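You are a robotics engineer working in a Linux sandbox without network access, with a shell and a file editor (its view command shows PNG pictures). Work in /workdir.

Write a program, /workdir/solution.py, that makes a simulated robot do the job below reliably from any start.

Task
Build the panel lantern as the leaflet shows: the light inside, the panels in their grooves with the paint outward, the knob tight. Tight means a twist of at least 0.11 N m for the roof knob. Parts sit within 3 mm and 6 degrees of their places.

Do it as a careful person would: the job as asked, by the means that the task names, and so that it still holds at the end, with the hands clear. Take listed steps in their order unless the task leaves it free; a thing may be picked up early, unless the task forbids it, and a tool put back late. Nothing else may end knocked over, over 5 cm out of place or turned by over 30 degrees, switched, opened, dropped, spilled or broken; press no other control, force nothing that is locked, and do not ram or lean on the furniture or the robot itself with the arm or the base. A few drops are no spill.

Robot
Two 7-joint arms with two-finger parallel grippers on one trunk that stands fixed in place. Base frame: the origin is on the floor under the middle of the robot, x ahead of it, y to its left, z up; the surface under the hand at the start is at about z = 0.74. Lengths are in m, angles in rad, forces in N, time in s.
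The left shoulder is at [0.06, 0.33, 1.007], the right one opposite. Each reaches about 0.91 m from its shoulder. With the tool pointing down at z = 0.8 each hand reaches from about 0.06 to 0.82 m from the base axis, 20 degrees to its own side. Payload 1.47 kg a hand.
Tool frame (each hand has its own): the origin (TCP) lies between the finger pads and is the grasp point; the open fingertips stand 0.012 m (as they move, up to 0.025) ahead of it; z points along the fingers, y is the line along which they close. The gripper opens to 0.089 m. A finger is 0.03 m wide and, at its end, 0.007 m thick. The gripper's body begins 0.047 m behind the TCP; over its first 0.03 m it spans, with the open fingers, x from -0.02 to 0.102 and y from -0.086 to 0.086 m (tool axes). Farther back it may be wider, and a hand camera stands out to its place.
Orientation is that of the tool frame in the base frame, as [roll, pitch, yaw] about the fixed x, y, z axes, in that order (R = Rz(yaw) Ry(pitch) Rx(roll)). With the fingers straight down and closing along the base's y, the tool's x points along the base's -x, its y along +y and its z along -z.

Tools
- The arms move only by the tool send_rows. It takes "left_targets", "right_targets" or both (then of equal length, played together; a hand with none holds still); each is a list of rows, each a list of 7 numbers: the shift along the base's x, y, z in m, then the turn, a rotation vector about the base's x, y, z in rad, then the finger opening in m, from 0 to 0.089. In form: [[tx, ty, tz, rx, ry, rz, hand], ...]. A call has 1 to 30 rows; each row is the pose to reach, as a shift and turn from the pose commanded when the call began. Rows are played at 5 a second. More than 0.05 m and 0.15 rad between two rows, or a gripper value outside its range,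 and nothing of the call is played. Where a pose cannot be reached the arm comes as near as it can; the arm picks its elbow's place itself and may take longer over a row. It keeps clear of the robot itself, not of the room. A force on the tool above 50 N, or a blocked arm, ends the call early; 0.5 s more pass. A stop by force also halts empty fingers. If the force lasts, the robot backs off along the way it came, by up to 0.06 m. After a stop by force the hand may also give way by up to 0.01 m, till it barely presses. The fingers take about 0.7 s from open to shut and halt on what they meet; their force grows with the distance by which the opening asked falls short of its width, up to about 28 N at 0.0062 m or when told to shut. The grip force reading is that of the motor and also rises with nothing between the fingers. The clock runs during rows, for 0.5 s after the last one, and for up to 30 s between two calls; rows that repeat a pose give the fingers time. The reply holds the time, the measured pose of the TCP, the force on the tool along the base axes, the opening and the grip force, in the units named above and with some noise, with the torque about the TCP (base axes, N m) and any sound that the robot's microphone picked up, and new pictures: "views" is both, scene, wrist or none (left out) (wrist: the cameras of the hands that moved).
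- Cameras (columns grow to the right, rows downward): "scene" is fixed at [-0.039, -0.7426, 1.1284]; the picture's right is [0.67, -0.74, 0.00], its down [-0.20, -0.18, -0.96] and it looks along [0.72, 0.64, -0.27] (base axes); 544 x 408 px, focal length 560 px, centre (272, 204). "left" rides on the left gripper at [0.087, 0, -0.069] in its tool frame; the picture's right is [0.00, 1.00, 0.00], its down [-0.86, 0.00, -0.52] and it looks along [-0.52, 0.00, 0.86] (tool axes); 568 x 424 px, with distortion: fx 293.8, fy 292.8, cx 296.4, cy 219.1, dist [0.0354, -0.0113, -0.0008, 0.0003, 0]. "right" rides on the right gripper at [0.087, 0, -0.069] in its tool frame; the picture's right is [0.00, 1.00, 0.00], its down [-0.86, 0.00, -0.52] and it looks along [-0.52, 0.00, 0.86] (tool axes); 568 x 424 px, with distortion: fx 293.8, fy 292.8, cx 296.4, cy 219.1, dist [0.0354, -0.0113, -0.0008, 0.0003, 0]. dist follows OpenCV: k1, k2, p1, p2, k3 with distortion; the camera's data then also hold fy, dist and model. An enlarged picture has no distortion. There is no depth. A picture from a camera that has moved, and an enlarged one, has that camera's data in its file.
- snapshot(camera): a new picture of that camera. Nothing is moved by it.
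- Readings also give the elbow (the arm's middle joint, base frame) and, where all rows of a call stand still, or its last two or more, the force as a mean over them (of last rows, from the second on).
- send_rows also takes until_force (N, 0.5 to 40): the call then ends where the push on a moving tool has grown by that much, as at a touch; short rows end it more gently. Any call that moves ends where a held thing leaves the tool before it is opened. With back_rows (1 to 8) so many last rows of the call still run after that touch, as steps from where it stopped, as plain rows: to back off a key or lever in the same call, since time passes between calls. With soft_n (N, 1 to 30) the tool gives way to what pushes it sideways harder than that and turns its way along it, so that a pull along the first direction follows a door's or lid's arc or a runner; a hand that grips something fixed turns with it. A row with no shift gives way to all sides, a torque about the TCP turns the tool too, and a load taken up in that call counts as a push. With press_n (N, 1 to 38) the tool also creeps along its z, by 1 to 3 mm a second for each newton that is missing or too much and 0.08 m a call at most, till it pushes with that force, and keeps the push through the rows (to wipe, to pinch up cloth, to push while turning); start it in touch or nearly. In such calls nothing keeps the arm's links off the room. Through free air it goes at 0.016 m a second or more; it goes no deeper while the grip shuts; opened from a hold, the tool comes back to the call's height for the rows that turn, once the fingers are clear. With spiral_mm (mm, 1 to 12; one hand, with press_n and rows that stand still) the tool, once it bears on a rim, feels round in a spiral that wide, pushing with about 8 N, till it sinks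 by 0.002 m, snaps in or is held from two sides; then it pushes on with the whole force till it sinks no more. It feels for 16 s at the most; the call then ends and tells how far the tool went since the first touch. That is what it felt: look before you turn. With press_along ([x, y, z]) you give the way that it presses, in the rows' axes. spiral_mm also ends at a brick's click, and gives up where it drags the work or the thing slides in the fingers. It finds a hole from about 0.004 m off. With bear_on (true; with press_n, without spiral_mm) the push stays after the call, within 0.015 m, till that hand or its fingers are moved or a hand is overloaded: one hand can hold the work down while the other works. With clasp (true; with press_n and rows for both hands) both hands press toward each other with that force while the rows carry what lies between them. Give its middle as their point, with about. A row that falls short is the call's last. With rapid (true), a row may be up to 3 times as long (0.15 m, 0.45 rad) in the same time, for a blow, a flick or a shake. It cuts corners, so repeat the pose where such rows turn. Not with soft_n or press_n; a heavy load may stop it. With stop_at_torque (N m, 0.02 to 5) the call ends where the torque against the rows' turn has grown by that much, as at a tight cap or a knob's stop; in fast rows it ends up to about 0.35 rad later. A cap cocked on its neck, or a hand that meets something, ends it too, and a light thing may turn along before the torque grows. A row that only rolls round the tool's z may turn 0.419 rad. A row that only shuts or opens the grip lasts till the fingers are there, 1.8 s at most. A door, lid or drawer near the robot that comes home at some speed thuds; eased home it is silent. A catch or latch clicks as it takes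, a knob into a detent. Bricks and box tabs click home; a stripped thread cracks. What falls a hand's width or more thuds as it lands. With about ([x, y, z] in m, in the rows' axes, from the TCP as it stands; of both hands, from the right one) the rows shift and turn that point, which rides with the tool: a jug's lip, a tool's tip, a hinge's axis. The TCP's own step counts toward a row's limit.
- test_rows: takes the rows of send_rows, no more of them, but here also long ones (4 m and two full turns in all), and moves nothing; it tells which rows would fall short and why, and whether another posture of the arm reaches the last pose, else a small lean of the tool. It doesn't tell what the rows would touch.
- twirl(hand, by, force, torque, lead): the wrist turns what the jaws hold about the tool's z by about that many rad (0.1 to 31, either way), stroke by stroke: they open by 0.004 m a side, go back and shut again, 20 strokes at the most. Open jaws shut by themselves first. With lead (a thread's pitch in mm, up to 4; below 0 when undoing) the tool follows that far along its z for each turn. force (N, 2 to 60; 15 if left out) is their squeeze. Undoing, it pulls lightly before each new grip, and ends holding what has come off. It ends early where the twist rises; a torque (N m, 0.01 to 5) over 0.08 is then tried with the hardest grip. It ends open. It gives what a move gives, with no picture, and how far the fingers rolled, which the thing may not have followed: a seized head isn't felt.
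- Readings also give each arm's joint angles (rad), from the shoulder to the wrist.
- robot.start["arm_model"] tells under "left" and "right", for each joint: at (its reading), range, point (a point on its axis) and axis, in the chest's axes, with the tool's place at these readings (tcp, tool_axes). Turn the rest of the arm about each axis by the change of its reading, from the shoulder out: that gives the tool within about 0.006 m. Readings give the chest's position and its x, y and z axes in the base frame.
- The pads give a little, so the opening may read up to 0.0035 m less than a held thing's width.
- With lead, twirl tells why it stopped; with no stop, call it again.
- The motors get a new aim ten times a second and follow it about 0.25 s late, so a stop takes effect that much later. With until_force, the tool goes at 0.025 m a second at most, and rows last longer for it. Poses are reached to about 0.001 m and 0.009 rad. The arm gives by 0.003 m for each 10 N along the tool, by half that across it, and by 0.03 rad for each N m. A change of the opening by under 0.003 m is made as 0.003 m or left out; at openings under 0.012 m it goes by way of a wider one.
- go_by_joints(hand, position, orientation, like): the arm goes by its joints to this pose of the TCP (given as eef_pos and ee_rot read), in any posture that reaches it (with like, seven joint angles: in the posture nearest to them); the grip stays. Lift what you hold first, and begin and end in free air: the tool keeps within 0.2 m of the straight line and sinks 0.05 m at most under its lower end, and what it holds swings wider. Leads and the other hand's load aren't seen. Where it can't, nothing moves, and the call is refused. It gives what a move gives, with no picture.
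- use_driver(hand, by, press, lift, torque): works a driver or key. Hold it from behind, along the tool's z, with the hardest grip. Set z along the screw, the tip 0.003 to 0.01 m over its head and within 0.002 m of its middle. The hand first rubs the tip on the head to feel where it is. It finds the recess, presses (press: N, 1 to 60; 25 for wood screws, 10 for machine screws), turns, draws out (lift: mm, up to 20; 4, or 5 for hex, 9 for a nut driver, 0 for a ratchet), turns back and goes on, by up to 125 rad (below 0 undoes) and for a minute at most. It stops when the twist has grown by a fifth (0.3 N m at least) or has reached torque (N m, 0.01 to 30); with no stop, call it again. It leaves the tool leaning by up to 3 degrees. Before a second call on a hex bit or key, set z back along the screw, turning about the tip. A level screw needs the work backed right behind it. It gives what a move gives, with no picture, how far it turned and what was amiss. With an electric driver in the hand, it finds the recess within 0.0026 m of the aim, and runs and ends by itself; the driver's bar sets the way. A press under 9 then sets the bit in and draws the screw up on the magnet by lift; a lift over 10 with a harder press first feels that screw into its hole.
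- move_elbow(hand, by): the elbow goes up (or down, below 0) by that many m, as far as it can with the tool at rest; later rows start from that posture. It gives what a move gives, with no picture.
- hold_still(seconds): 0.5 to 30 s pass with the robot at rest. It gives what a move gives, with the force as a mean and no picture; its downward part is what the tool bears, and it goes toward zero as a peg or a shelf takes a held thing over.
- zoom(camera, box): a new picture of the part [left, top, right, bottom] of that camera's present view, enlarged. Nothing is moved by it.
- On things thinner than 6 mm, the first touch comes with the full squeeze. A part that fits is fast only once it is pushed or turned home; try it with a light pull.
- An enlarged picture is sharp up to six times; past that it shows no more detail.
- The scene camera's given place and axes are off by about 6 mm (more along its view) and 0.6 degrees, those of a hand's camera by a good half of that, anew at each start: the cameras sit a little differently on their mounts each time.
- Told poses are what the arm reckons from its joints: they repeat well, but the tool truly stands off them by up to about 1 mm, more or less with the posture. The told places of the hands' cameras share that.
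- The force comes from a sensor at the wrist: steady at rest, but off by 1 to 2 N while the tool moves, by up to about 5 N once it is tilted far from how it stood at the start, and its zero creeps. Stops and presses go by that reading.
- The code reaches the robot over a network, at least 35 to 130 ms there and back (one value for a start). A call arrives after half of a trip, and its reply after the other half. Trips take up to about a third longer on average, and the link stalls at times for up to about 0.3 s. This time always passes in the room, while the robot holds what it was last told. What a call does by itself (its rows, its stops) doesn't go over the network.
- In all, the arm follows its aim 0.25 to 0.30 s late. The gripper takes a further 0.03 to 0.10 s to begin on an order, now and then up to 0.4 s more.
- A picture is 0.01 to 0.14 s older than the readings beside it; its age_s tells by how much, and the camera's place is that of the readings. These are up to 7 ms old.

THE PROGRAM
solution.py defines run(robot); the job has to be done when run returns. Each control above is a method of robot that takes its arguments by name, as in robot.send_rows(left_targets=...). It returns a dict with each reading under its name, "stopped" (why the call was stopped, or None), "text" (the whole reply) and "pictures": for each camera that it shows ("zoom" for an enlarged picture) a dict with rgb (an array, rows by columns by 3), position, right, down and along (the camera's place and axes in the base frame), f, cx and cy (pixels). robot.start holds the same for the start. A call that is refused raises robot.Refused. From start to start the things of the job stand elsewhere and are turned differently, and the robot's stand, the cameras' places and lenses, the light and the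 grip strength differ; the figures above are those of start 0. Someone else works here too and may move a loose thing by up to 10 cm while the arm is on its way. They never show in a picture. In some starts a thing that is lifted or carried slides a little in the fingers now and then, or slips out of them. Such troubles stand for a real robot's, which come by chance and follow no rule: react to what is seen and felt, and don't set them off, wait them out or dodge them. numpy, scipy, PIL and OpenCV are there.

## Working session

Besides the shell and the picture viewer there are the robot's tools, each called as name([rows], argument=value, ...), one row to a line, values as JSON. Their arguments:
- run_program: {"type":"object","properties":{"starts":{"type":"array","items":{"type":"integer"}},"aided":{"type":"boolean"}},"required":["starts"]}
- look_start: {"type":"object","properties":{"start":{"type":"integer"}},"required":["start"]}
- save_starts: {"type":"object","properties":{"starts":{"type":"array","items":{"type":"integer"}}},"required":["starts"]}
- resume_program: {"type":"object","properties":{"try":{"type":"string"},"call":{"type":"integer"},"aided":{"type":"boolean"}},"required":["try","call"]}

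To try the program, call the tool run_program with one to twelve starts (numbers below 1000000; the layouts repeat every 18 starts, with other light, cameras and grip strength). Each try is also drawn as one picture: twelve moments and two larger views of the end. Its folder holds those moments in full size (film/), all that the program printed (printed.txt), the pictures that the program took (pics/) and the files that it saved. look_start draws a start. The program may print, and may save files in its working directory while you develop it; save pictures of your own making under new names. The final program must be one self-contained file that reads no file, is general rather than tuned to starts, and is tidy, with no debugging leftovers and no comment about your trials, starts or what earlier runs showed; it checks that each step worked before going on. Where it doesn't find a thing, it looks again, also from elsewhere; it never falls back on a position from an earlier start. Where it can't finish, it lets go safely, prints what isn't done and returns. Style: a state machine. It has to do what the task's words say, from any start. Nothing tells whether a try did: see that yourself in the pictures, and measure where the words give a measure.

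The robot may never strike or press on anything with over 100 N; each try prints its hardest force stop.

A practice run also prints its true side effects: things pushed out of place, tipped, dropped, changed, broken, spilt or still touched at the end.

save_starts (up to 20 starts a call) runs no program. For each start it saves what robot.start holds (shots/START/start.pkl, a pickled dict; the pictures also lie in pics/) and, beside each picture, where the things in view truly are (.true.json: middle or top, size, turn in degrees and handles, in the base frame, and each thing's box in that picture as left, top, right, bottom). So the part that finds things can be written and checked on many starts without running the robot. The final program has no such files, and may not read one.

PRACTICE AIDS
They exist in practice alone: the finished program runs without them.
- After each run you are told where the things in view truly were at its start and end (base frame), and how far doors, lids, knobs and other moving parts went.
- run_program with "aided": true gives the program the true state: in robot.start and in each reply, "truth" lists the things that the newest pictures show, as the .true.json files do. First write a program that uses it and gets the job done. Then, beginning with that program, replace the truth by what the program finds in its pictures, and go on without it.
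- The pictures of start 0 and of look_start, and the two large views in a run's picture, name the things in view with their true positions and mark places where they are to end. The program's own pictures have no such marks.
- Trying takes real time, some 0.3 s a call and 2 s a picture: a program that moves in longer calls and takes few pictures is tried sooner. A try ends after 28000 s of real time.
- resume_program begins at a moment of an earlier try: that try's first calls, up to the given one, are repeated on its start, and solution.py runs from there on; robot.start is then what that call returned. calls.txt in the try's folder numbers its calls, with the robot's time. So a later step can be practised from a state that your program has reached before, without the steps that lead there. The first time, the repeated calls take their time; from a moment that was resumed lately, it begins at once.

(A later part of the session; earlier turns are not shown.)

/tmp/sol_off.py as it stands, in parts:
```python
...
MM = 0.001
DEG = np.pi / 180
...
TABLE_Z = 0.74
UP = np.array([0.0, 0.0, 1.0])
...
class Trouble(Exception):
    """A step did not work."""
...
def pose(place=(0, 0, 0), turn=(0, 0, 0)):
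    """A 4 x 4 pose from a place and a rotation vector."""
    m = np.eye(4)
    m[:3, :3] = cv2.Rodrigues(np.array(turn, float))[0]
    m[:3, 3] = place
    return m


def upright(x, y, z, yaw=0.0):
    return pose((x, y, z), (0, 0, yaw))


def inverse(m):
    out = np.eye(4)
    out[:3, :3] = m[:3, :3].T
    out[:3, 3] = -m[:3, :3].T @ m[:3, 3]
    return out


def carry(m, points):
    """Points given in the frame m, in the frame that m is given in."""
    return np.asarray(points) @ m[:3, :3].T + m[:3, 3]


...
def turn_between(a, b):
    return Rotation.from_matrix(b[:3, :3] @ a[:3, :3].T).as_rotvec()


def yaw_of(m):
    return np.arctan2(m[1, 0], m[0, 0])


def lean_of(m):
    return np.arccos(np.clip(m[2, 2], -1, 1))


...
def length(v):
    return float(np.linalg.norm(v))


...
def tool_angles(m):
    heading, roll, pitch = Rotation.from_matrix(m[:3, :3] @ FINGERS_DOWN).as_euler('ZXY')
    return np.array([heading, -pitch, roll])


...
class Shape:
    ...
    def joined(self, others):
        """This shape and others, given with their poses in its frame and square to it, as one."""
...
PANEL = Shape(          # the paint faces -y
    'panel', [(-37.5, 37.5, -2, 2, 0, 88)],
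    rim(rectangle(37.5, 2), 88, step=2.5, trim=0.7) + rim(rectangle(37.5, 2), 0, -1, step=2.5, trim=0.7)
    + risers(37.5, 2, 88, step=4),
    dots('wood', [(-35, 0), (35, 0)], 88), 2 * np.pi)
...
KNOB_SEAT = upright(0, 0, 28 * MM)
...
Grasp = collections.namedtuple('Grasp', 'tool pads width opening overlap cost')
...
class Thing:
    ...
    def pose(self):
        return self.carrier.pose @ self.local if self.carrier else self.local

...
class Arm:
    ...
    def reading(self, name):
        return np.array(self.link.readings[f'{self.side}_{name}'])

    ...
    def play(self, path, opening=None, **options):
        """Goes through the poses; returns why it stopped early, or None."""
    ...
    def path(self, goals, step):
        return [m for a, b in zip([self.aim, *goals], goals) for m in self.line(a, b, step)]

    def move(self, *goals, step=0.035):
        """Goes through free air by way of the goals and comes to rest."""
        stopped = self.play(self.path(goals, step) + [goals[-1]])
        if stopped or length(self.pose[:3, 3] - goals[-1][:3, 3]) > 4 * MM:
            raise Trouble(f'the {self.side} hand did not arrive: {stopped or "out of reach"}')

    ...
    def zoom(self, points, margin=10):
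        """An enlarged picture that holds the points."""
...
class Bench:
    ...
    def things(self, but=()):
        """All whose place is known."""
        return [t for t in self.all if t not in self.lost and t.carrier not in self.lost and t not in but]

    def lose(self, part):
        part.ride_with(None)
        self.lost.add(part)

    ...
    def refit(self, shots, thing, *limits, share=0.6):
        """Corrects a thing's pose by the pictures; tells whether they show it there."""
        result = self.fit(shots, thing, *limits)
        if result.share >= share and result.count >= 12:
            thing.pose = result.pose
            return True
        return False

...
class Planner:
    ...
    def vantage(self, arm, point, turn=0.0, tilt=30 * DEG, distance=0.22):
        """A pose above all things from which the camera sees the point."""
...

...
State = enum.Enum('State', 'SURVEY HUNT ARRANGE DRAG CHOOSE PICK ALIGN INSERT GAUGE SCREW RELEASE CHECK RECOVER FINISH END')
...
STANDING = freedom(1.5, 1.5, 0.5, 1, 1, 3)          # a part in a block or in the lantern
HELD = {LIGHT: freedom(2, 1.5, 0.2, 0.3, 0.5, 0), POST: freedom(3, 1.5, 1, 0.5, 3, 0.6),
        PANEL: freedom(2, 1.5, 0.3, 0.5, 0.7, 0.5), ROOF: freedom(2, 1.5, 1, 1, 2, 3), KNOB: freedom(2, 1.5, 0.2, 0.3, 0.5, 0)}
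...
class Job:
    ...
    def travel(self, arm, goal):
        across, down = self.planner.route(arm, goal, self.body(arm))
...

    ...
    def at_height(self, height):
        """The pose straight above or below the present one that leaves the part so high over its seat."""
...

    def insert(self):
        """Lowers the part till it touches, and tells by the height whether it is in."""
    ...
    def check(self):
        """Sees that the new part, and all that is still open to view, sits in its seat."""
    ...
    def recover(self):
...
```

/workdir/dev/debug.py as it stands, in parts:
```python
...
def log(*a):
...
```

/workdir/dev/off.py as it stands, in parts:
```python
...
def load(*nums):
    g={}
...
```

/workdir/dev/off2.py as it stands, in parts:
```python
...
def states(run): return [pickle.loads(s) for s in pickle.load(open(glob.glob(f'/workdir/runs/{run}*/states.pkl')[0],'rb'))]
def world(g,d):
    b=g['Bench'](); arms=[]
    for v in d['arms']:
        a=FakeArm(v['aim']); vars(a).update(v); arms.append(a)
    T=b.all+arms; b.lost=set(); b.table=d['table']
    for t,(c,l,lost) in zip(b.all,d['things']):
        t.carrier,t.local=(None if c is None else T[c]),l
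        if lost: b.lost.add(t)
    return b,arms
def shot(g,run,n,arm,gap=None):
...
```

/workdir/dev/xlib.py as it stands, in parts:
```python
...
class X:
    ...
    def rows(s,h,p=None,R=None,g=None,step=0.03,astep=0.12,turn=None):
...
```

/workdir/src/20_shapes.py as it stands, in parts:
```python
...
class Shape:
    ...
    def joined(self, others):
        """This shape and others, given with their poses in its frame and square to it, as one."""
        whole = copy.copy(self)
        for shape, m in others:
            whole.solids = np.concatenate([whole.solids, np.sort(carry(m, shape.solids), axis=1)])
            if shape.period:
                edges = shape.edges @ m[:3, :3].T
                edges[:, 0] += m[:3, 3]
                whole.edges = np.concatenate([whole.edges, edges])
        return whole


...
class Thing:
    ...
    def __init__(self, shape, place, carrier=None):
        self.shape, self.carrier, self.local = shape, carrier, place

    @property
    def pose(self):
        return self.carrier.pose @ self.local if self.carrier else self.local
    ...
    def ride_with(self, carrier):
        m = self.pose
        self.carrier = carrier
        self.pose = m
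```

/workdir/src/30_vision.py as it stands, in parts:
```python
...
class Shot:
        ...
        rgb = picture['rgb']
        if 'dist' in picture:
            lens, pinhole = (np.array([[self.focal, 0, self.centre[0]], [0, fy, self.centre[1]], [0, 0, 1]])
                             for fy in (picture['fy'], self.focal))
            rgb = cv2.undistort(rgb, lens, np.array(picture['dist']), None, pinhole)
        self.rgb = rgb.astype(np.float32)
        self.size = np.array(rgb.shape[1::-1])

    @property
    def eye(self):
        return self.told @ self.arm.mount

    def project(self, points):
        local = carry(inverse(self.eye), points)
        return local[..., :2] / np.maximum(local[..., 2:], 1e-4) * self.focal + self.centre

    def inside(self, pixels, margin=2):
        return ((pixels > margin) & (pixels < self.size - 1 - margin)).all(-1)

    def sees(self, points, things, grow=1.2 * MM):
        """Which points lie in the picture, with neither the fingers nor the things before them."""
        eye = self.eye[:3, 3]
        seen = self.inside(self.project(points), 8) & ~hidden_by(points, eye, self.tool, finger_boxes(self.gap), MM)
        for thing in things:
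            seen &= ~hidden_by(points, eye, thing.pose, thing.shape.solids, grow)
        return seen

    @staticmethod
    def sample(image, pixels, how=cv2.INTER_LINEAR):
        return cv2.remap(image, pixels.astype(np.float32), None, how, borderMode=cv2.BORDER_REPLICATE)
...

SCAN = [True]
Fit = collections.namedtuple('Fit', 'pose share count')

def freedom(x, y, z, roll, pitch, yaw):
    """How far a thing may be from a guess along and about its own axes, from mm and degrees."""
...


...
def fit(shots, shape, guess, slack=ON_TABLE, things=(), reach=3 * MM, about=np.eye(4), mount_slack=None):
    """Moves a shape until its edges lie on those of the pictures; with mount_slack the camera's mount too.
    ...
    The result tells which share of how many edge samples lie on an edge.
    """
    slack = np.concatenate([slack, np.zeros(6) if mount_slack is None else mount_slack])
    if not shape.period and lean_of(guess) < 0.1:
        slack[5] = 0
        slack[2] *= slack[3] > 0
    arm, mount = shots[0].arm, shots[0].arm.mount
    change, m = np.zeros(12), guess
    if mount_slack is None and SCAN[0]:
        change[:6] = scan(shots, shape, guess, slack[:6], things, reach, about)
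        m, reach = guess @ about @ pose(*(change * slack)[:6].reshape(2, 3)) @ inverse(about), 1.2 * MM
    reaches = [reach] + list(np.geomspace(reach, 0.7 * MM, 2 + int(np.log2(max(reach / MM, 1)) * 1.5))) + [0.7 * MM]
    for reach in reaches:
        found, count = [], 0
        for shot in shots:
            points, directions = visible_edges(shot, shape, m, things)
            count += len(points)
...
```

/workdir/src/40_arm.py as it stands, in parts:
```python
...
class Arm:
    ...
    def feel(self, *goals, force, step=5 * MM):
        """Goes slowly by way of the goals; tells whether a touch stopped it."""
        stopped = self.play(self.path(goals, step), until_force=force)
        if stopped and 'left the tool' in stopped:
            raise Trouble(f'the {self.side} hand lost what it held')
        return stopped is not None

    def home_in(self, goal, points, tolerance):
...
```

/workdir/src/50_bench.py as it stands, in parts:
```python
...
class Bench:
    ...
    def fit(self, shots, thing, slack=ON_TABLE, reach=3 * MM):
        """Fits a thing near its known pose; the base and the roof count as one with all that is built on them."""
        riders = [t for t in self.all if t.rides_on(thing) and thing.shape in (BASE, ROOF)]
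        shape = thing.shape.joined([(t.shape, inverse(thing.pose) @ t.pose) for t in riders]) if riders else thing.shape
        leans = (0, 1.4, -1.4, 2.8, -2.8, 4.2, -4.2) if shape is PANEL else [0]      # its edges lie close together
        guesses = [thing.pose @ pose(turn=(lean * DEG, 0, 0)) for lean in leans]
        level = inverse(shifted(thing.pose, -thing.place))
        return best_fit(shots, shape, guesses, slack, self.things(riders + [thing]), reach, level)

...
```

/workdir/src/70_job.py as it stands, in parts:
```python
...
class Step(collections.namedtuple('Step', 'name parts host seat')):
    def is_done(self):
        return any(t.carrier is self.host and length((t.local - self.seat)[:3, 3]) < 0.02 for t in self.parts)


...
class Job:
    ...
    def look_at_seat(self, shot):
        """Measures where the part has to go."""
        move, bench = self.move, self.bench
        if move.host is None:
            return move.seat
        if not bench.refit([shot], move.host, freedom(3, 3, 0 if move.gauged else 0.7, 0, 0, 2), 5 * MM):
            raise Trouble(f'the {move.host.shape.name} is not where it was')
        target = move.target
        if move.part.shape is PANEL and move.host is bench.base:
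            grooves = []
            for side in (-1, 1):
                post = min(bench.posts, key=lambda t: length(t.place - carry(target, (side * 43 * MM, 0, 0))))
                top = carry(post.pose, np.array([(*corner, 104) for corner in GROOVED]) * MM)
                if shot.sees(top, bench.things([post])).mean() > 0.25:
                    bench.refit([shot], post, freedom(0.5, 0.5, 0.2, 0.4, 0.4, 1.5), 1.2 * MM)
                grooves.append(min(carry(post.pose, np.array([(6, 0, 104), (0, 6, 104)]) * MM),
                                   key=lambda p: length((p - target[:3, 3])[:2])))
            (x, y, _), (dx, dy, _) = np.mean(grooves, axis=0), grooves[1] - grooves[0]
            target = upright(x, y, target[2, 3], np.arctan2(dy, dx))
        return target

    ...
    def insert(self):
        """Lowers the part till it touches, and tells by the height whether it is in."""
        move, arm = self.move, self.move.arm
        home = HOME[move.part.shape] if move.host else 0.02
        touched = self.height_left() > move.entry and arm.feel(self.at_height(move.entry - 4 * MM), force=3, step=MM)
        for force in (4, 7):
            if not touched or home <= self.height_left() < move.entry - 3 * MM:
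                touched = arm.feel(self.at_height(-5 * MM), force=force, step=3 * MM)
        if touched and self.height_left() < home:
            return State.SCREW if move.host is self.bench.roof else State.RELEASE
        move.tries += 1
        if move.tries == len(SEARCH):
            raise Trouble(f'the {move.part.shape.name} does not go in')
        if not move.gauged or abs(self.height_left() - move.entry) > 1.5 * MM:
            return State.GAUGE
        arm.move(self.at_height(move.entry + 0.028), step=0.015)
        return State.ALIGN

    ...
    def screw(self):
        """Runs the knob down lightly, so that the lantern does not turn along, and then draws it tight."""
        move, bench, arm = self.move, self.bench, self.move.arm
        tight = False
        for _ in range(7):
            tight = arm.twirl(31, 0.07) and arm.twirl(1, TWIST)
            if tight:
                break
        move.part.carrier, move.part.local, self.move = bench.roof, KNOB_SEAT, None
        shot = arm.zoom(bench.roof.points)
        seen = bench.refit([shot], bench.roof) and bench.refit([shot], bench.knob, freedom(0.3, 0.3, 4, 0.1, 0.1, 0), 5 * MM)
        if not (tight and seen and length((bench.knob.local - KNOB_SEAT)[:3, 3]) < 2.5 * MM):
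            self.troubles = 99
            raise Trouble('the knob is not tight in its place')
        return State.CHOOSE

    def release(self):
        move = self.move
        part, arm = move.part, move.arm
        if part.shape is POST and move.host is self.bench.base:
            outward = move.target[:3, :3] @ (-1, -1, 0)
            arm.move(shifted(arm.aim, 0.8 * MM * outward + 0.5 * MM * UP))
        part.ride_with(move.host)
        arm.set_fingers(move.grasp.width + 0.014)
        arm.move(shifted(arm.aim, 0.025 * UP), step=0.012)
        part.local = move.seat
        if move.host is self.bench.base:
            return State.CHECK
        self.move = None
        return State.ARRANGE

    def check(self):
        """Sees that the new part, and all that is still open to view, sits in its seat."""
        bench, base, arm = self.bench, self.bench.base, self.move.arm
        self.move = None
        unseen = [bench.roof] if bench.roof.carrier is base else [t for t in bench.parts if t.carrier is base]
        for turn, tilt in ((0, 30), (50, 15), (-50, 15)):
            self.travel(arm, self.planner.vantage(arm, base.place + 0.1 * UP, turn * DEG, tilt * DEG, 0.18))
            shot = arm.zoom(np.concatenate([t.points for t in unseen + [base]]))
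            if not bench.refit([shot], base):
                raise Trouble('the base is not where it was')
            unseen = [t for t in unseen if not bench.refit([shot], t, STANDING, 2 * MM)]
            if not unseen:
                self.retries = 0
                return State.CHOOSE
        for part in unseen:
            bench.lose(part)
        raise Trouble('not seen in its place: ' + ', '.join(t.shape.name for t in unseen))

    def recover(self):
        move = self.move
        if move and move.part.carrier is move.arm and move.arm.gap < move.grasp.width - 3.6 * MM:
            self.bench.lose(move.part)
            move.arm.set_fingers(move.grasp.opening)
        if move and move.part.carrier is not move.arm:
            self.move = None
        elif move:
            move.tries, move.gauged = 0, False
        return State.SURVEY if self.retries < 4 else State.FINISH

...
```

```bash
cd /workdir; cat dev/debug.py; cat dev/t3.py dev/t4.py; cat dev/truth.py
```

```text
# ================= development only
import pickle, base64, traceback, sys
_LOG=open('log.txt','w'); _J=[None]; _N=[0]; _SH=[0]; _SNAP=[]; _TRUTH=[None]; _FITS=[]
def log(*a):
    j=_J[0]; print('%3d %6.1f'%(_N[0],j.link.readings['time_s'] if j else 0),*a,file=_LOG,flush=True)
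def _p(m,ref=None):
    if ref is not None: m=inverse(ref)@m
    return '(%.2f %.2f %.2f | %.2f %.2f %.2f)'%(*(m[:3,3]*1000),*np.degrees(Rotation.from_matrix(m[:3,:3]).as_rotvec()))
_call=Link.call
def call(self,name,**kw):
    r=_call(self,name,**kw); _N[0]+=1
    if r.get('truth'): _TRUTH[0]=r['truth']
    if name not in('zoom','snapshot'):
        side=kw.get('hand') or ('left' if 'left_targets' in kw else 'right')
        a=_J[0].arms[side=='right']; m=a.pose; q=a.reading('joint angles')
        o={k:v for k,v in kw.items() if 'targets' not in k and k not in('position','orientation','like','hand')}
        log('  ',name[:4],side[0],len(kw.get(side+'_targets',[])),' '.join('%s=%s'%(k[:7],v) for k,v in o.items()),'at %.1f %.1f %.1f'%tuple(m[:3,3]*1000),'h/t/r %.1f %.1f %.1f'%tuple(np.degrees(tool_angles(m))),'F',a.reading('contact_force'),'Tz',a.reading('ft_torque')[2],'gap %.1f'%(a.gap*1000),'q3 %.1f q5 %.1f q6 %.1f/%.1f q7 %.1f/%.1f'%(q[2],q[4],q[5],a.posture(m)[2],q[6],a.posture(m)[1]),('STOP '+r['stopped'][11:70]) if r['stopped'] else '')
        if name=='twirl' or 'press_n' in kw or 'stop_at_torque' in kw: log('     ',' ; '.join(l for l in r['text'].split('\n') if not l.startswith(('left_','right_','chest','time_s')))[:400])
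        for k,v in r.items():
            if 'sound' in k and v: log('   SOUND',v)
    return r
Link.call=call
_shot=Shot.__init__
def shot_init(self,picture,arm):
    _shot(self,picture,arm); self.n=_N[0]; self.marks={}
    _flush(); _FITS.append(self)
Shot.__init__=shot_init
def _flush():
    for s in _FITS[-3:]:
        if not s.marks or getattr(s,'drawn',None)==list(map(id,s.marks.values())): continue
        k=2; im=cv2.resize(s.rgb[...,::-1].astype(np.uint8),None,fx=k,fy=k,interpolation=cv2.INTER_CUBIC)
        for px in s.marks.values():
            for p in px: cv2.circle(im,tuple(np.round(((p+.5)*k-.5)*16).astype(int).tolist()),16,(0,0,255),-1,cv2.LINE_AA,4)
        cv2.putText(im,str(s.n),(5,25),0,.8,(255,255,255),2)
        cv2.imwrite('ov_%03d.jpg'%s.n,im,[1,85]); s.drawn=list(map(id,s.marks.values()))
    del _FITS[:-3]
_NAMES={'base':'lantern base','roof':'lantern roof','post block':'post block','panel block':'slotted block','light':'battery tea light','knob':'roof knob','post':'grooved post','panel':'poured panel'}
def _vs(shape,m):
    T=_TRUTH[0]
    if not T: return ''
    if isinstance(T,dict): T=T.get('things',sum((v if isinstance(v,list) else v.get('things',[]) for v in T.values() if isinstance(v,(list,dict))),[]))
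    c=carry(m,(0,0,0.0145 if shape is KNOB else shape.height/2)); T=[t for t in T if t['name']==_NAMES.get(shape.name)]
    if not T: return 'T?'
    t=min(T,key=lambda t:length(t['centre']-c))
    return 'T %.1f %.1f %.1f y%.0f t%s'%(*((t['centre']-c)*1000),np.degrees(wrap(t['yaw']*DEG-yaw_of(m),shape.period or 1e-6)),t['tilt'])
_ga=grooves_ahead
_fit=fit
def fit(shots,shape,guess,slack=ON_TABLE,things=(),*a,**kw):
    r=_fit(shots,shape,guess,slack,things,*a,**kw)
    if sys._getframe(3).f_code.co_name!='find' or r.share>0.6: log('    fit',shape.name,[s.n for s in shots],'share %.2f n %d'%(r.share,r.count),'d',_p(r.pose,guess),'at %.1f %.1f %.1f'%tuple(r.pose[:3,3]*1000),('mount '+_p(shots[0].arm.mount)) if 'mount_slack' in kw else '',_vs(shape,r.pose))
    for s in shots:
        key=(shape.name,tuple(np.round(r.pose[:2,3]/0.03)))
        if r.share>=getattr(s,'best',{}).get(key,0):
            s.best={**getattr(s,'best',{}),key:r.share}
            s.marks[key]=s.project(carry(r.pose,visible_edges(s,shape,r.pose,things)[0]))
    return r
def _dump(j):
    T=j.bench.all+j.arms; ix=lambda t:None if t is None else T.index(t); m=j.move
    return dict(call=_N[0],state=j.state.name,things=[(ix(t.carrier),t.local.copy(),t in j.bench.lost) for t in j.bench.all],table=j.bench.table,
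        arms=[{k:v for k,v in vars(a).items() if k!='link'} for a in j.arms],
        move=m and dict(vars(m),part=ix(m.part),arm=ix(m.arm),host=ix(m.host),grasp=tuple(m.grasp)))
def _restore(robot,d):
    class R: start=dict(robot.start,**{'arm_model':{s:dict(point=[[0,0,0]]) for s in('left','right')},'pictures':{s:dict(f=1,cx=0,cy=0,rgb=np.zeros((2,2,3)),position=[0,0,0],right=[1,0,0],down=[0,1,0],along=[0,0,1]) for s in('left','right')}})
    j=Job(R); j.link.robot=robot; T=j.bench.all+j.arms; ob=lambda i:None if i is None else T[i]
    j.bench.lost=set(); j.bench.table=d['table']; j.state=State[d['state']]
    for t,(c,l,lost) in zip(j.bench.all,d['things']):
        t.carrier,t.local=ob(c),l
        if lost: j.bench.lost.add(t)
    for a,v in zip(j.arms,d['arms']):
        vars(a).update(v)
        if length((a.aim-a.pose)[:3,3])>0.003: print('aim differs',a.side,a.aim[:3,3],a.pose[:3,3]); a.aim=a.pose
    if d['move']:
        m=d['move']; j.move=Move(ob(m['part']),ob(m['arm']),Grasp(*m['grasp']),ob(m['host']),m['seat'],m['entry'])
        vars(j.move).update({k:v for k,v in m.items() if k not in('part','arm','host','grasp')})
    _N[0]=d['call']; return j
def _wrap(name):
    f=getattr(Job,name)
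    def g(self):
        _SNAP.append(pickle.dumps(_dump(self))); pickle.dump(_SNAP,open('states.pkl','wb'))
        m=self.move
        log(name.upper(),''.join(s.name for s in self.open_steps()[:1]),('%s %s try %d'%(m.arm.side,m.part.shape.name,m.tries)) if m else '')
        try: return f(self)
        except Trouble as t: log('TROUBLE',t); raise
        finally: _flush()
    setattr(Job,name,g)
for _s in State:
    if _s is not State.END: _wrap(_s.name.lower())
_LEFT=[None]; _feel=Arm.feel
def feel(self,*a,**k):
    r=_feel(self,*a,**k); m=_J[0].move
    if m and m.goal is not None: _LEFT[0]=_J[0].height_left()
    return r
Arm.feel=feel
_ins=Job.insert
def _insert(self):
    m=self.move; a=m.arm; f=m.part.shape.skin[m.part.shape.skin[:,2]==0]; T=m.goal@m.part.local
    off=carry(inverse(T),carry(m.part.pose,f))-f
    _LEFT[0]=None; r=_ins(self); log('RESULT',m.part.shape.name,'try',m.tries,r.name,'off x %.2f..%.2f y %.2f..%.2f'%tuple(1000*v for v in(off[:,0].min(),off[:,0].max(),off[:,1].min(),off[:,1].max())),'left %.1f'%(_LEFT[0]*1000)); return r
Job.insert=_insert
RESUME=None
def run(robot):
    j=_J[0]=_restore(robot,pickle.loads(base64.b64decode(RESUME))) if RESUME else Job(robot)
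    try: j.run()
    except Exception: log(traceback.format_exc()); print(traceback.format_exc()[-600:])
    log('END')
from off import *
import truth
g=load(10,20,30,40,50); globals().update(g)
out={}
for s in (0,4,8,9,12,13,14,16):
    L=pickle.load(open(f'/workdir/runs/008_start{s}/log.pkl','rb'))
    shots=[]; T={}
    for side,pic,tool,tr in L:
        a=FakeArm(tool); sh=Shot(pic,a); a.table_colour=sh.table_colour(); shots.append(sh)
        for t in tr: T[t['name']]=t
    B=Bench(); t0=time.time(); o=''
    B.outline_table(shots)
    for th in B.all[:7]:
        ok=B.find(shots,th); shape=th.shape
        tr=T.get(NAMES.get(shape.name),dict(centre=[0,0,0],yaw=0))
        o+=' %s%s(%.0f,%.0f,%.0f)'%('' if ok else 'LOST ',shape.name,*((th.place[:2]-tr['centre'][:2])*1000),np.degrees(wrap(yaw_of(th.pose)-np.radians(tr['yaw']),shape.period or 1e-6)))
    print(s,o,'%.1fs'%(time.time()-t0),np.round(B.table[:,0].min(0),3),np.round(B.table[:,0].max(0),3))
from off import *
import truth
g=load(10,20,30,40,50,60); globals().update(g)
class R: pass
FRONT={}
def world(s):
    r=R(); r.start=truth.start(s); link=Link(r); arms=[Arm(link,'left'),Arm(link,'right')]
    T=truth.load(s); B=Bench()
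    for th in B.all[:6]:
        t=T.get(NAMES[th.shape.name])
        if not t: continue
        t=t[0]; th.pose=upright(*t['centre'][:2],TABLE_Z,np.radians(t['yaw'])); B.lost.discard(th)
    if B.post_block in B.lost:
        P=np.array([t['centre'] for t in T['grooved post']]); B.post_block.pose=upright(*P.mean(0)[:2],TABLE_Z,np.radians(T['grooved post'][0]['yaw'])); B.lost.discard(B.post_block)
    for p,t in zip(B.posts,T['grooved post']): p.pose=upright(*t['centre'][:2],.748,np.radians(t['yaw']))
    big=max(t.points[:,0].max() for t in B.things() if abs(t.place[1])<0.3 and t is not B.knob)
    B.leaflet.pose=upright(max(0.78,big+0.015),-0.02,TABLE_Z); B.lost.discard(B.leaflet)
    front=min(0.46,min(t.points[:,0].min() for t in B.things())-0.01)
    B.table=np.array([[[front,-.66]],[[.86,-.66]],[[.86,.3]],[[front,.3]]],np.float32)
    return B,arms,Planner(B,arms)
def show(m): 
    if m is None: return 'NONE'
    a=tool_angles(m.part.pose@m.grasp.tool); b=tool_angles(m.target@m.grasp.tool)
    return '%s%.0f>%.0f/%.0f'%(m.arm.side[0],*np.degrees([a[0],b[0],a[1]]))
def do(m): m.part.carrier=m.host; m.part.local=m.seat
if __name__=='__main__':
  for s in range(18):
    B,arms,P=world(s); t0=time.time(); o='%d '%s
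    if P.base_spare(B.base.pose)<0.006:
        try:
            path=P.base_path(); o+='drag %s '%np.round((path[-1]-path[0])[:2]*1000)
            for th in (B.light,B.knob):
                if min(distance_to(th.points,upright(*p,yaw_of(B.base.pose)),BASE.solids).min() for p in path)<0.012:
                    m=P.move_aside(th,[c for p in path[::2] for c in carry(upright(*p,yaw_of(B.base.pose)),BASE.skin[::40])]); o+='aside %s %s '%(th.shape.name,show(m))
                    if m: do(m)
            B.base.pose=upright(*path[-1],yaw_of(B.base.pose))
        except Trouble as e: o+='NO PATH '
    steps=[([B.light],B.base,LIGHT_SEAT)]+[(B.posts,B.base,x) for x in POST_SEATS]+[(B.panels,B.base,x) for x in PANEL_SEATS]+[([B.roof],B.base,ROOF_SEAT),([B.knob],B.roof,upright(0,0,.028))]
    for parts,host,seat in steps:
        parts=[p for p in parts if p.carrier is not host]
        part=min(parts,key=lambda p:min(length(p.place-a.shoulder) for a in arms))
        m=P.best_move(part,FOR_BUILDING[part.shape],host,[seat],ENTRY[part.shape])
        if m is None:
            m=P.move_aside(part); o+='[%s %s] '%(part.shape.name,show(m))
            if m: do(m); m=P.best_move(part,FOR_BUILDING[part.shape],host,[seat],ENTRY[part.shape])
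        o+=show(m)+' '
        part.carrier=host; part.local=seat
    print(o,'%.0fs'%(time.time()-t0),flush=True)
import json,pickle,numpy as np
def load(s):
    th={}
    for c in('scene','left','right'):
        for t in json.load(open(f'/workdir/shots/{s}/pics/000_{c}.true.json'))['things']:
            th[(t['name'],tuple(t['centre']))]=t
    out={}
    for k in sorted(th): out.setdefault(k[0],[]).append(th[k])
    return out
def start(s): return pickle.load(open(f'/workdir/shots/{s}/start.pkl','rb'))
```

View /workdir/start0/pics/000_scene.png

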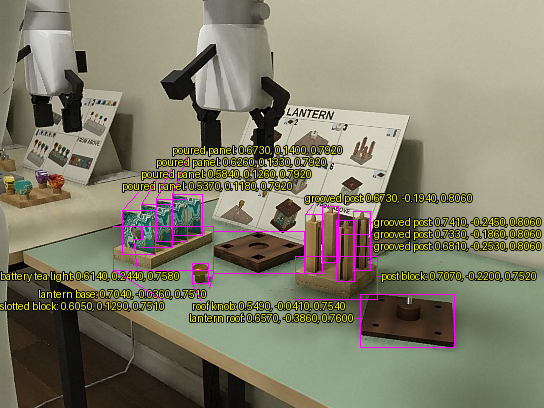

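```bash
cd /workdir; grep -n "TROUBLE\|RESULT" runs/021_start4/log.txt | cut -c1-150 | tail -8; n=$(grep -n "RESULT panel" runs/021_start4/log.txt | grep GAUGE | head -1 | cut -d: -f1); sed -n "$((n-7)),$((n+6))p" runs/021_start4/log.txt | sed 's/ q3.*q7 [^ ]*//' | cut -c1-190; for s in 0 1 2 4 5 6 7 8; do echo "== $s: $(grep -c '^ *[0-9]* *[0-9.]* PICK' runs/021_start$s/log.txt) picks; $(grep TROUBLE runs/021_start$s/log.txt | cut -c20-70 | tr '\n' ';')"; done
```

```text
259:140  262.1 RESULT post try 0 RELEASE off x -0.13..-0.03 y -0.24..-0.13 left 1.0
303:170  304.9 RESULT post try 0 RELEASE off x 0.21..0.24 y -0.02..0.02 left -0.1
359:209  357.3 RESULT post try 0 RELEASE off x -0.38..-0.26 y -0.21..-0.09 left 0.2
414:241  408.7 RESULT panel try 1 GAUGE off x 0.19..0.20 y -0.11..0.04 left -1.2
417:242  410.9 TROUBLE the left hand did not arrive: out of reach
456:258  429.7 TROUBLE the base is not where it was
494:273  455.4 RESULT panel try 0 RELEASE off x 0.16..0.17 y -0.27..-0.10 left -1.0
519:281  467.8 TROUBLE not seen in its place: post
237  397.9     fit base [237] share 0.92 n 329 d (0.01 -0.09 0.18 | 0.00 0.00 -0.02) at 605.0 -15.5 740.7  T 0.0 -0.5 -0.7 y-0 t0
237  397.9     fit post [237] share 0.82 n 51 d (-0.01 0.03 0.03 | 0.01 -0.05 -0.25) at 628.6 41.8 748.2  T 0.5 -0.2 -0.2 y2 t0
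237  397.9 INSERT panel 1 left panel try 0
238  400.3    send l 7 until_f=3 at 589.0 24.9 933.0 h/t/r 22.3 -0.3 -0.1 F [-0.2  0.2  0.1] Tz 0.0 gap 3.9 
239  406.9    send l 30 until_f=4 at 589.1 24.3 846.3 h/t/r 22.3 -0.3 -0.1 F [-0.2  0.5  1.9] Tz 0.0 gap 3.9 
240  407.7    send l 1 until_f=4 at 589.2 24.0 846.3 h/t/r 22.3 -0.3 -0.1 F [-1.3  0.7  5.4] Tz 0.01 gap 3.9 
241  408.7    send l 2 until_f=7 at 589.4 23.8 846.2 h/t/r 22.3 -0.3 -0.2 F [-3.2  0.7 10.9] Tz 0.03 gap 3.9 
241  408.7 RESULT panel try 1 GAUGE off x 0.19..0.20 y -0.11..0.04 left -1.2
241  408.7 GAUGE panel 1 left panel try 1
242  410.9    send l 8  at 589.1 25.2 938.7 h/t/r 22.3 -0.2 -0.1 F [-0.4  0.  -0.1] Tz 0.0 gap 3.9 
242  410.9 TROUBLE the left hand did not arrive: out of reach
242  410.9 RECOVER panel 1 left panel try 1
242  410.9 SURVEY panel 1 left panel try 0
243  413.2    send l 8  at 509.7 129.6 1109.6 h/t/r -0.1 29.8 0.1 F [ 0.2 -0.9 -1.4] Tz 0.07 gap 3.9 
== 0: 10 picks; the grooves of a post are not seen;the base is not where it was;the base is not where it was;not seen in its place: post;
== 1: 4 picks; the base is not where it was;the base is not where it was;the base is not where it was;the right hand did not arrive: stopped in row 8 (ri;
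== 2: 4 picks; the base is not where it was;not found: base;not found: base;not found: base;
== 4: 7 picks; the light is not where it was;the left hand did not arrive: out of reach;the base is not where it was;not seen in its place: post;
== 5: 8 picks; the base is not where it was;not seen in its place: light, post;
== 6: 0 picks; 
== 7: 8 picks; the panel does not touch down where it should;not seen in its place: post, post, post;
== 8: 0 picks; 
```

```bash
cd /workdir; cp -r src /tmp/src_bak2; cat > dev/e7.py <<'EOF'
import sys; sys.path.insert(0,'dev'); from ed import *
sub(V,"SCAN = [True]\n","")
sub(V," is None and SCAN[0]:"," is None:")
sub(S,"""        self.shape, self.carrier, self.local = shape, carrier, place

""","""        self.shape, self.carrier, self.local = shape, carrier, place
        self.seat = None            # on its carrier, once it is built in

""")
sub(S,"""    @property
    def place(self):""","""    @property
    def stands(self):
        \"\"\"Whether it stands upright on the table.\"\"\"
        return self.carrier is None and lean_of(self.local) < 3 * DEG and abs(self.local[2, 3] - TABLE_Z) < 3 * MM

    @property
    def expected(self):
        \"\"\"The pose that fits start from, so that their small errors do not add up.\"\"\"
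        if self.seat is not None:
            return self.carrier.pose @ self.seat
        return upright(*self.place[:2], TABLE_Z, yaw_of(self.pose)) if self.stands else self.pose

    @property
    def place(self):""")
sub(S,"""        self.carrier = carrier
        self.pose = m""","""        self.carrier, self.seat = carrier, None
        self.pose = m""")
sub(B,"""        shape = thing.shape.joined([(t.shape, inverse(thing.pose) @ t.pose) for t in riders]) if riders else thing.shape
""","""        shape = thing.shape.joined([(t.shape, inverse(thing.pose) @ t.expected) for t in riders if t.seat is not None])
""")
sub(B,"""        leans = (0, 1.4, -1.4, 2.8, -2.8, 4.2, -4.2) if shape is PANEL else [0]      # its edges lie close together
        guesses = [thing.pose @ pose(turn=(lean * DEG, 0, 0)) for lean in leans]
""","""        leans = (0, 1.4, -1.4, 2.8, -2.8, 4.2, -4.2) if shape is PANEL else [0]      # its edges lie close together
        guesses = [thing.expected @ pose(turn=(lean * DEG, 0, 0)) for lean in leans]
""")
sub(S,"""        whole = copy.copy(self)
""","""        whole = copy.copy(self) if others else self
""")
sub(A,"""        stopped = self.play(self.path(goals, step), until_force=force)
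        if stopped and 'left the tool' in stopped:
            raise Trouble(f'the {self.side} hand lost what it held')
        return stopped is not None
""","""        before, way = self.reading('contact_force'), (goals[-1] - self.aim)[:3, 3]
        stopped = self.play(self.path(goals, step), until_force=force)
        if stopped and 'left the tool' in stopped:
            raise Trouble(f'the {self.side} hand lost what it held')
        if (before - self.reading('contact_force')) @ way > 0.75 * force * length(way):
            self.aim, stopped = self.pose, 'a touch at the very end'
        return stopped is not None
""")
sub(J,"freedom(3, 3, 0 if move.gauged else 0.7, 0, 0, 2)","freedom(3, 3, 0.7, 0, 0, 2)")
sub(J,"self.at_height(-5 * MM), force=force","self.at_height(-7 * MM), force=force")
sub(J,"""        return any(t.carrier is self.host and length((t.local - self.seat)[:3, 3]) < 0.02 for t in self.parts)""",
"""        return any(t.seat is not None and length((t.seat - self.seat)[:3, 3]) < MM for t in self.parts)""")
sub(J,"""        move.part.carrier, move.part.local, self.move = bench.roof, KNOB_SEAT, None
""","""        move.part.build_in(bench.roof, KNOB_SEAT)
        self.move = None
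""")
sub(J,"""        part.local = move.seat
        if move.host is self.bench.base:
            return State.CHECK
""","""        part.local = move.seat
        if move.host is self.bench.base:
            part.build_in(move.host, move.seat)
            return State.CHECK
""")
open('/workdir/'+S,'a').write("""
    def build_in(self, host, seat):
        self.carrier, self.local, self.seat = host, seat, seat
""")
cut(J,"    def check(self):","    def recover(self):",'''    def check(self):
        """Sees that the new part sits in its seat."""
        bench, part, arm = self.bench, self.move.part, self.move.arm
        self.move = None
        for turn, tilt in ((0, 30), (50, 15), (-50, 15)):
            self.travel(arm, self.planner.vantage(arm, bench.base.place + 0.1 * UP, turn * DEG, tilt * DEG, 0.18))
            shot = arm.zoom(np.concatenate([part.points, bench.base.points]))
            if bench.refit([shot], bench.base) and bench.refit([shot], part, STANDING, 2 * MM):
                self.retries = 0
                return State.CHOOSE
        bench.lose(part)
        raise Trouble(f'the {part.shape.name} is not seen in its place')

''')
sub(D,"things=[(ix(t.carrier),t.local.copy(),t in j.bench.lost) for t in j.bench.all],","things=[(ix(t.carrier),t.local.copy(),t in j.bench.lost) for t in j.bench.all],seats=[t.seat for t in j.bench.all],")
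sub(D,"    for a,v in zip(j.arms,d['arms']):","    for t,s in zip(j.bench.all,d['seats']): t.seat=s\n    for a,v in zip(j.arms,d['arms']):")
sub('dev/off2.py',"    return b,arms","    for t,s in zip(b.all,d.get('seats',[])): t.seat=s\n    return b,arms")
EOF
python3 dev/e7.py; grep -h "fit light" runs/021_start[12]/log.txt | cut -c1-140 | sed 's/  */ /g' | awk 'NR%3==0' | head -50
```

```text
 39 84.2 fit light [39] share 0.71 n 48 d (1.87 -1.00 0.00 | 0.00 0.00 0.00) at 755.4 222.8 740.0 T -0.4 -2.8 -0.5 y-0 t0
 49 106.4 fit light [49] share 0.72 n 36 d (0.80 -0.02 0.02 | 0.01 -0.04 -0.00) at 569.3 -70.1 766.2 T -2.2 0.2 0.3 y-0 t0
 49 106.4 fit light [49] share 0.71 n 35 d (0.85 -0.02 0.01 | 0.00 -0.07 -0.00) at 568.8 -69.7 766.2 T -2.5 0.4 0.3 y0 t0
 49 106.4 fit light [49] share 0.78 n 36 d (0.78 -0.12 -0.03 | -0.01 0.06 0.00) at 570.3 -71.0 766.3 T -1.7 -0.1 0.3 y0 t0
 52 109.5 fit light [52] share 0.75 n 36 d (-0.61 0.18 -0.00 | 0.01 0.12 -0.00) at 569.0 -70.1 764.8 T -0.8 0.1 -0.3 y0 t10
 52 109.5 fit light [52] share 0.71 n 35 d (-0.74 -0.05 0.00 | 0.00 0.14 -0.00) at 568.2 -69.8 764.8 T -0.8 0.4 -0.3 y0 t10
 52 109.5 fit light [52] share 0.69 n 36 d (0.40 1.01 -0.01 | 0.00 0.10 -0.00) at 571.3 -70.9 764.9 T -1.7 -0.3 -0.3 y-0 t10
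 52 109.5 fit light [52] share 0.76 n 38 d (-4.40 0.08 0.03 | 0.02 -0.00 -0.00) at 566.0 -67.8 760.8 T 2.2 -2.2 3.7 y-0 t10
 61 120.4 fit light [61] share 0.78 n 37 d (0.26 -0.24 0.00 | 0.01 -0.00 0.00) at 569.0 -71.1 767.1 T -1.1 0.1 0.4 y-0 t10
 63 121.8 fit light [63] share 0.77 n 39 d (0.34 -0.03 0.00 | -0.03 -0.00 -0.00) at 568.5 -71.4 764.6 T -0.6 0.4 0.9 y0 t10
 63 121.8 fit light [63] share 0.75 n 36 d (0.08 0.33 0.00 | 0.00 0.00 -0.00) at 568.0 -70.6 764.6 T -0.9 0.2 0.9 y0 t10
 63 121.8 fit light [63] share 0.83 n 36 d (0.70 0.94 0.00 | 0.02 0.01 0.00) at 570.5 -71.8 764.7 T -1.1 -0.4 0.9 y-0 t10
 63 121.8 fit light [63] share 0.82 n 38 d (-3.62 0.42 0.00 | -0.00 -0.00 -0.00) at 565.7 -68.6 760.6 T 2.2 -2.4 4.9 y0 t10
 65 123.5 fit light [65] share 0.70 n 37 d (-0.52 -1.20 0.00 | -0.01 0.01 0.00) at 569.2 -69.7 764.7 T -0.3 -0.3 0.8 y-0 t10
 65 123.5 fit light [65] share 0.64 n 39 d (0.05 0.04 0.00 | 0.00 0.00 -0.00) at 569.7 -71.1 764.7 T -0.1 0.5 0.8 y-0 t10
 65 123.5 fit light [65] share 0.61 n 36 d (-0.49 0.81 0.00 | 0.01 -0.00 -0.00) at 567.4 -68.4 765.0 T -1.1 0.3 0.8 y-0 t10
 65 123.5 fit light [65] share 0.60 n 42 d (-1.97 0.21 0.00 | 0.02 -0.01 0.00) at 567.6 -69.3 756.7 T 1.3 -0.7 8.8 y0 t10
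 77 136.0 fit light [77] share 0.76 n 37 d (-0.04 0.08 0.00 | 0.01 0.01 0.00) at 569.3 -70.5 766.5 T 0.7 -1.4 2.0 y0 t10
 77 136.0 fit light [77] share 0.72 n 36 d (-0.11 0.11 0.00 | 0.00 0.01 -0.00) at 568.7 -70.0 766.5 T 0.5 -1.3 2.0 y-0 t10
 77 136.0 fit light [77] share 0.66 n 38 d (0.49 -0.36 0.00 | 0.00 0.01 -0.00) at 570.5 -72.0 766.6 T 1.0 -1.1 2.0 y-0 t10
 77 136.0 fit light [77] share 0.85 n 41 d (-3.77 0.25 0.00 | 0.02 -0.00 -0.00) at 566.5 -68.1 762.5 T 3.5 -3.9 6.0 y0 t10
 81 140.1 fit light [81] share 0.71 n 41 d (-0.06 1.63 -0.01 | -0.02 -0.10 -0.00) at 568.9 -70.8 764.5 T 4.0 -3.4 6.0 y-0 t10
 88 149.1 fit light [88] share 0.74 n 39 d (2.18 0.23 0.00 | 0.02 0.01 -0.00) at 571.3 -72.6 791.8 T 2.3 -2.1 3.7 y0 t10
 88 149.1 fit light [88] share 0.77 n 39 d (2.04 0.21 0.00 | -0.00 0.01 -0.00) at 570.7 -72.1 791.7 T 2.2 -2.0 3.8 y0 t10
 88 149.1 fit light [88] share 0.76 n 38 d (1.86 0.20 0.00 | -0.00 0.01 -0.00) at 572.1 -73.3 792.1 T 3.0 -2.6 3.6 y-0 t10
 90 151.2 fit light [90] share 0.74 n 38 d (0.68 -1.82 0.00 | 0.03 -0.01 -0.00) at 568.2 -69.6 767.6 T 0.8 -2.4 3.9 y-0 t3
 90 151.2 fit light [90] share 0.87 n 38 d (0.78 -0.05 0.00 | 0.02 -0.01 0.00) at 568.6 -70.3 767.6 T 1.1 -2.3 3.9 y0 t3
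 92 152.8 fit light [92] share 0.76 n 38 d (-1.03 2.14 0.00 | 0.01 0.00 0.00) at 567.6 -69.4 764.4 T 1.3 -1.5 4.1 y-0 t6
 92 152.8 fit light [92] share 0.80 n 40 d (-0.89 0.22 0.00 | -0.00 -0.00 -0.00) at 566.7 -68.6 764.5 T 0.7 -1.1 4.1 y-0 t6
 96 156.8 fit light [96] share 0.80 n 40 d (0.14 -2.14 0.00 | -0.02 0.00 -0.00) at 568.6 -69.9 764.4 T 3.2 -2.1 4.1 y0 t12
 96 156.8 fit light [96] share 0.82 n 38 d (0.17 -0.11 0.00 | 0.01 0.01 -0.00) at 569.2 -70.4 764.4 T 3.3 -2.3 4.1 y-0 t12
 96 156.8 fit light [96] share 0.82 n 39 d (-0.07 0.02 0.00 | 0.01 -0.01 -0.00) at 566.8 -68.3 764.6 T 2.5 -1.7 4.2 y-0 t12
 96 156.8 fit light [96] share 0.79 n 48 d (-2.37 -0.42 0.00 | 0.01 -0.01 0.00) at 566.4 -68.6 756.4 T 5.4 -3.4 12.1 y-0 t12
106 169.7 fit light [106] share 0.89 n 36 d (0.12 -1.18 0.25 | 0.13 -0.04 0.00) at 568.2 -70.4 756.4 T -0.1 -1.6 -0.9 y-0 t0
155 251.5 fit light [155] share 0.54 n 48 d (-0.13 0.43 0.07 | -0.04 -0.02 0.00) at 567.2 -72.1 757.3 T 0.8 0.2 -1.8 y0 t0
 26 47.8 fit light [2, 4] share 0.85 n 54 d (2.05 1.20 0.00 | 0.00 0.00 0.00) at 627.1 256.2 740.0 T -2.1 -1.2 -0.5 y-0 t0
 47 98.5 fit light [47] share 0.94 n 35 d (0.96 -0.15 0.07 | -0.01 0.12 0.00) at 590.7 -36.9 883.7 T -0.8 1.0 -2.2 y-0 t0
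 61 118.2 fit light [61] share 0.74 n 35 d (-1.05 0.06 0.00 | 0.01 -0.01 0.00) at 589.1 -35.2 788.1 T -0.3 0.2 -0.6 y0 t0
 61 118.2 fit light [61] share 0.72 n 36 d (-0.93 -0.35 0.00 | -0.01 -0.00 -0.00) at 588.5 -35.2 788.2 T -0.4 0.8 -0.6 y0 t0
 63 120.3 fit light [63] share 0.74 n 35 d (-0.23 0.35 0.07 | 0.01 0.03 -0.00) at 590.0 -34.8 767.8 T -1.0 0.9 -0.3 y-0 t6
 63 120.3 fit light [63] share 0.71 n 35 d (-0.05 0.25 0.04 | 0.01 0.01 0.00) at 589.6 -34.6 767.8 T -1.3 1.2 -0.2 y-0 t6
 63 120.3 fit light [63] share 0.69 n 35 d (-0.40 0.15 0.02 | -0.00 -0.07 0.00) at 590.9 -35.7 767.8 T -0.3 0.6 -0.1 y-0 t6
 63 120.3 fit light [63] share 0.68 n 37 d (-2.26 0.74 0.05 | 0.01 -0.00 -0.00) at 588.6 -33.4 763.7 T 0.5 -0.6 3.8 y-0 t6
 65 122.1 fit light [65] share 0.71 n 35 d (-0.65 -1.32 0.01 | -0.01 0.04 0.00) at 589.6 -33.7 765.0 T -0.6 -0.3 -0.5 y0 t6
 65 122.1 fit light [65] share 0.75 n 36 d (-0.42 -0.23 -0.01 | 0.00 -0.10 0.00) at 589.9 -34.9 764.9 T -0.0 0.4 -0.4 y0 t6
 65 122.1 fit light [65] share 0.95 n 39 d (0.31 0.46 0.04 | -0.00 -0.01 0.00) at 588.4 -33.2 765.1 T -2.1 0.9 -0.4 y-0 t6
 80 138.7 fit light [80] share 0.76 n 41 d (-1.13 0.37 0.00 | 0.01 -0.00 -0.00) at 588.2 -33.3 785.2 T -1.2 0.2 4.3 y0 t16
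 80 138.7 fit light [80] share 0.65 n 43 d (-0.80 -0.45 0.00 | -0.01 0.00 0.00) at 587.4 -33.8 785.3 T -1.2 1.2 4.2 y0 t16
 82 140.8 fit light [82] share 0.74 n 42 d (-0.97 -0.14 0.00 | 0.01 0.00 0.00) at 589.7 -33.4 767.0 T -0.7 -1.6 3.5 y0 t13
 82 140.8 fit light [82] share 0.82 n 38 d (-0.50 -0.37 0.00 | 0.00 -0.00 0.00) at 589.5 -35.8 767.0 T 0.3 0.3 3.5 y0 t13
```

```bash
cd /workdir; cat > dev/t6.py <<'EOF'
from off2 import *
import re
g=load(); MM=1e-3; globals().update({k:v for k,v in g.items() if k[0]!='_'})
name=sys.argv[1]; rows=[]
for R in sorted(glob.glob('/workdir/runs/0[12]*')):
    run=R.split('/')[-1]
    try: S=states(run); L=open(R+'/log.txt').read()
    except Exception: continue
    seen=set()
    for m in re.finditer(r'fit %s \[(\d+)\] share (\S+) n (\d+).*? at (\S+) (\S+) (\S+)  T (\S+) (\S+) (\S+) y\S+ t(\d+)'%name,L):
        n=int(m[1]); d=[d for d in S if d['call']<n]
        if n in seen or not d or d[-1]['state']!='ALIGN': continue
        d=d[-1]; seen.add(n); b,arms=world(g,d); mv=d['move']; T=b.all+arms; arm=T[mv['arm']]; part=T[mv['part']]
        if part.shape.name!=name: continue
        gr=Grasp(*mv['grasp'])
        try: s=shot(g,run+'/',n,arm,gr.width) if 0 else shot(g,run,n,arm,gr.width)
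        except Exception as e: continue
        part.local=inverse(gr.tool); c=(np.array([float(m[k]) for k in(4,5,6)])+[float(m[k]) for k in(7,8,9)])*MM+UP*(0.0145 if name=='knob' else part.shape.height/2)
        oth=b.things([part,T[mv['host']]] if mv['host'] is not None else [part]); o=[]
        for sl in (HELD[part.shape],freedom(2.5,1.5,0.3,0.3,8,0),freedom(2.5,1.5,2,0.3,8,0)):
            r=fit([s],part.shape,part.pose,sl,oth,4*MM,gr.pads)
            e=(c-carry(r.pose,(0,0,0.0145 if name=='knob' else part.shape.height/2)))@(part.pose@gr.pads)[:3,:3]*1000
            sw=np.degrees(turn_between(part.pose,r.pose)@(part.pose@gr.pads)[:3,1])
            o.append('%.2f e %4.1f %4.1f sw %5.1f'%(r.share,e[0],e[2],sw))
        rows.append(1); print(run,n,'tilt',m[10],'tool %.0f |'%np.degrees(tool_angles(arm.pose)[1]),' | '.join(o))
EOF
python3 dev/t6.py light | awk 'NR%2==0' | head -45
```

```text
Traceback (most recent call last):
  File "/workdir/dev/t6.py", line 15, in <module>
    gr=Grasp(*mv['grasp'])
TypeError: Grasp.__new__() missing 1 required positional argument: 'cost'
```

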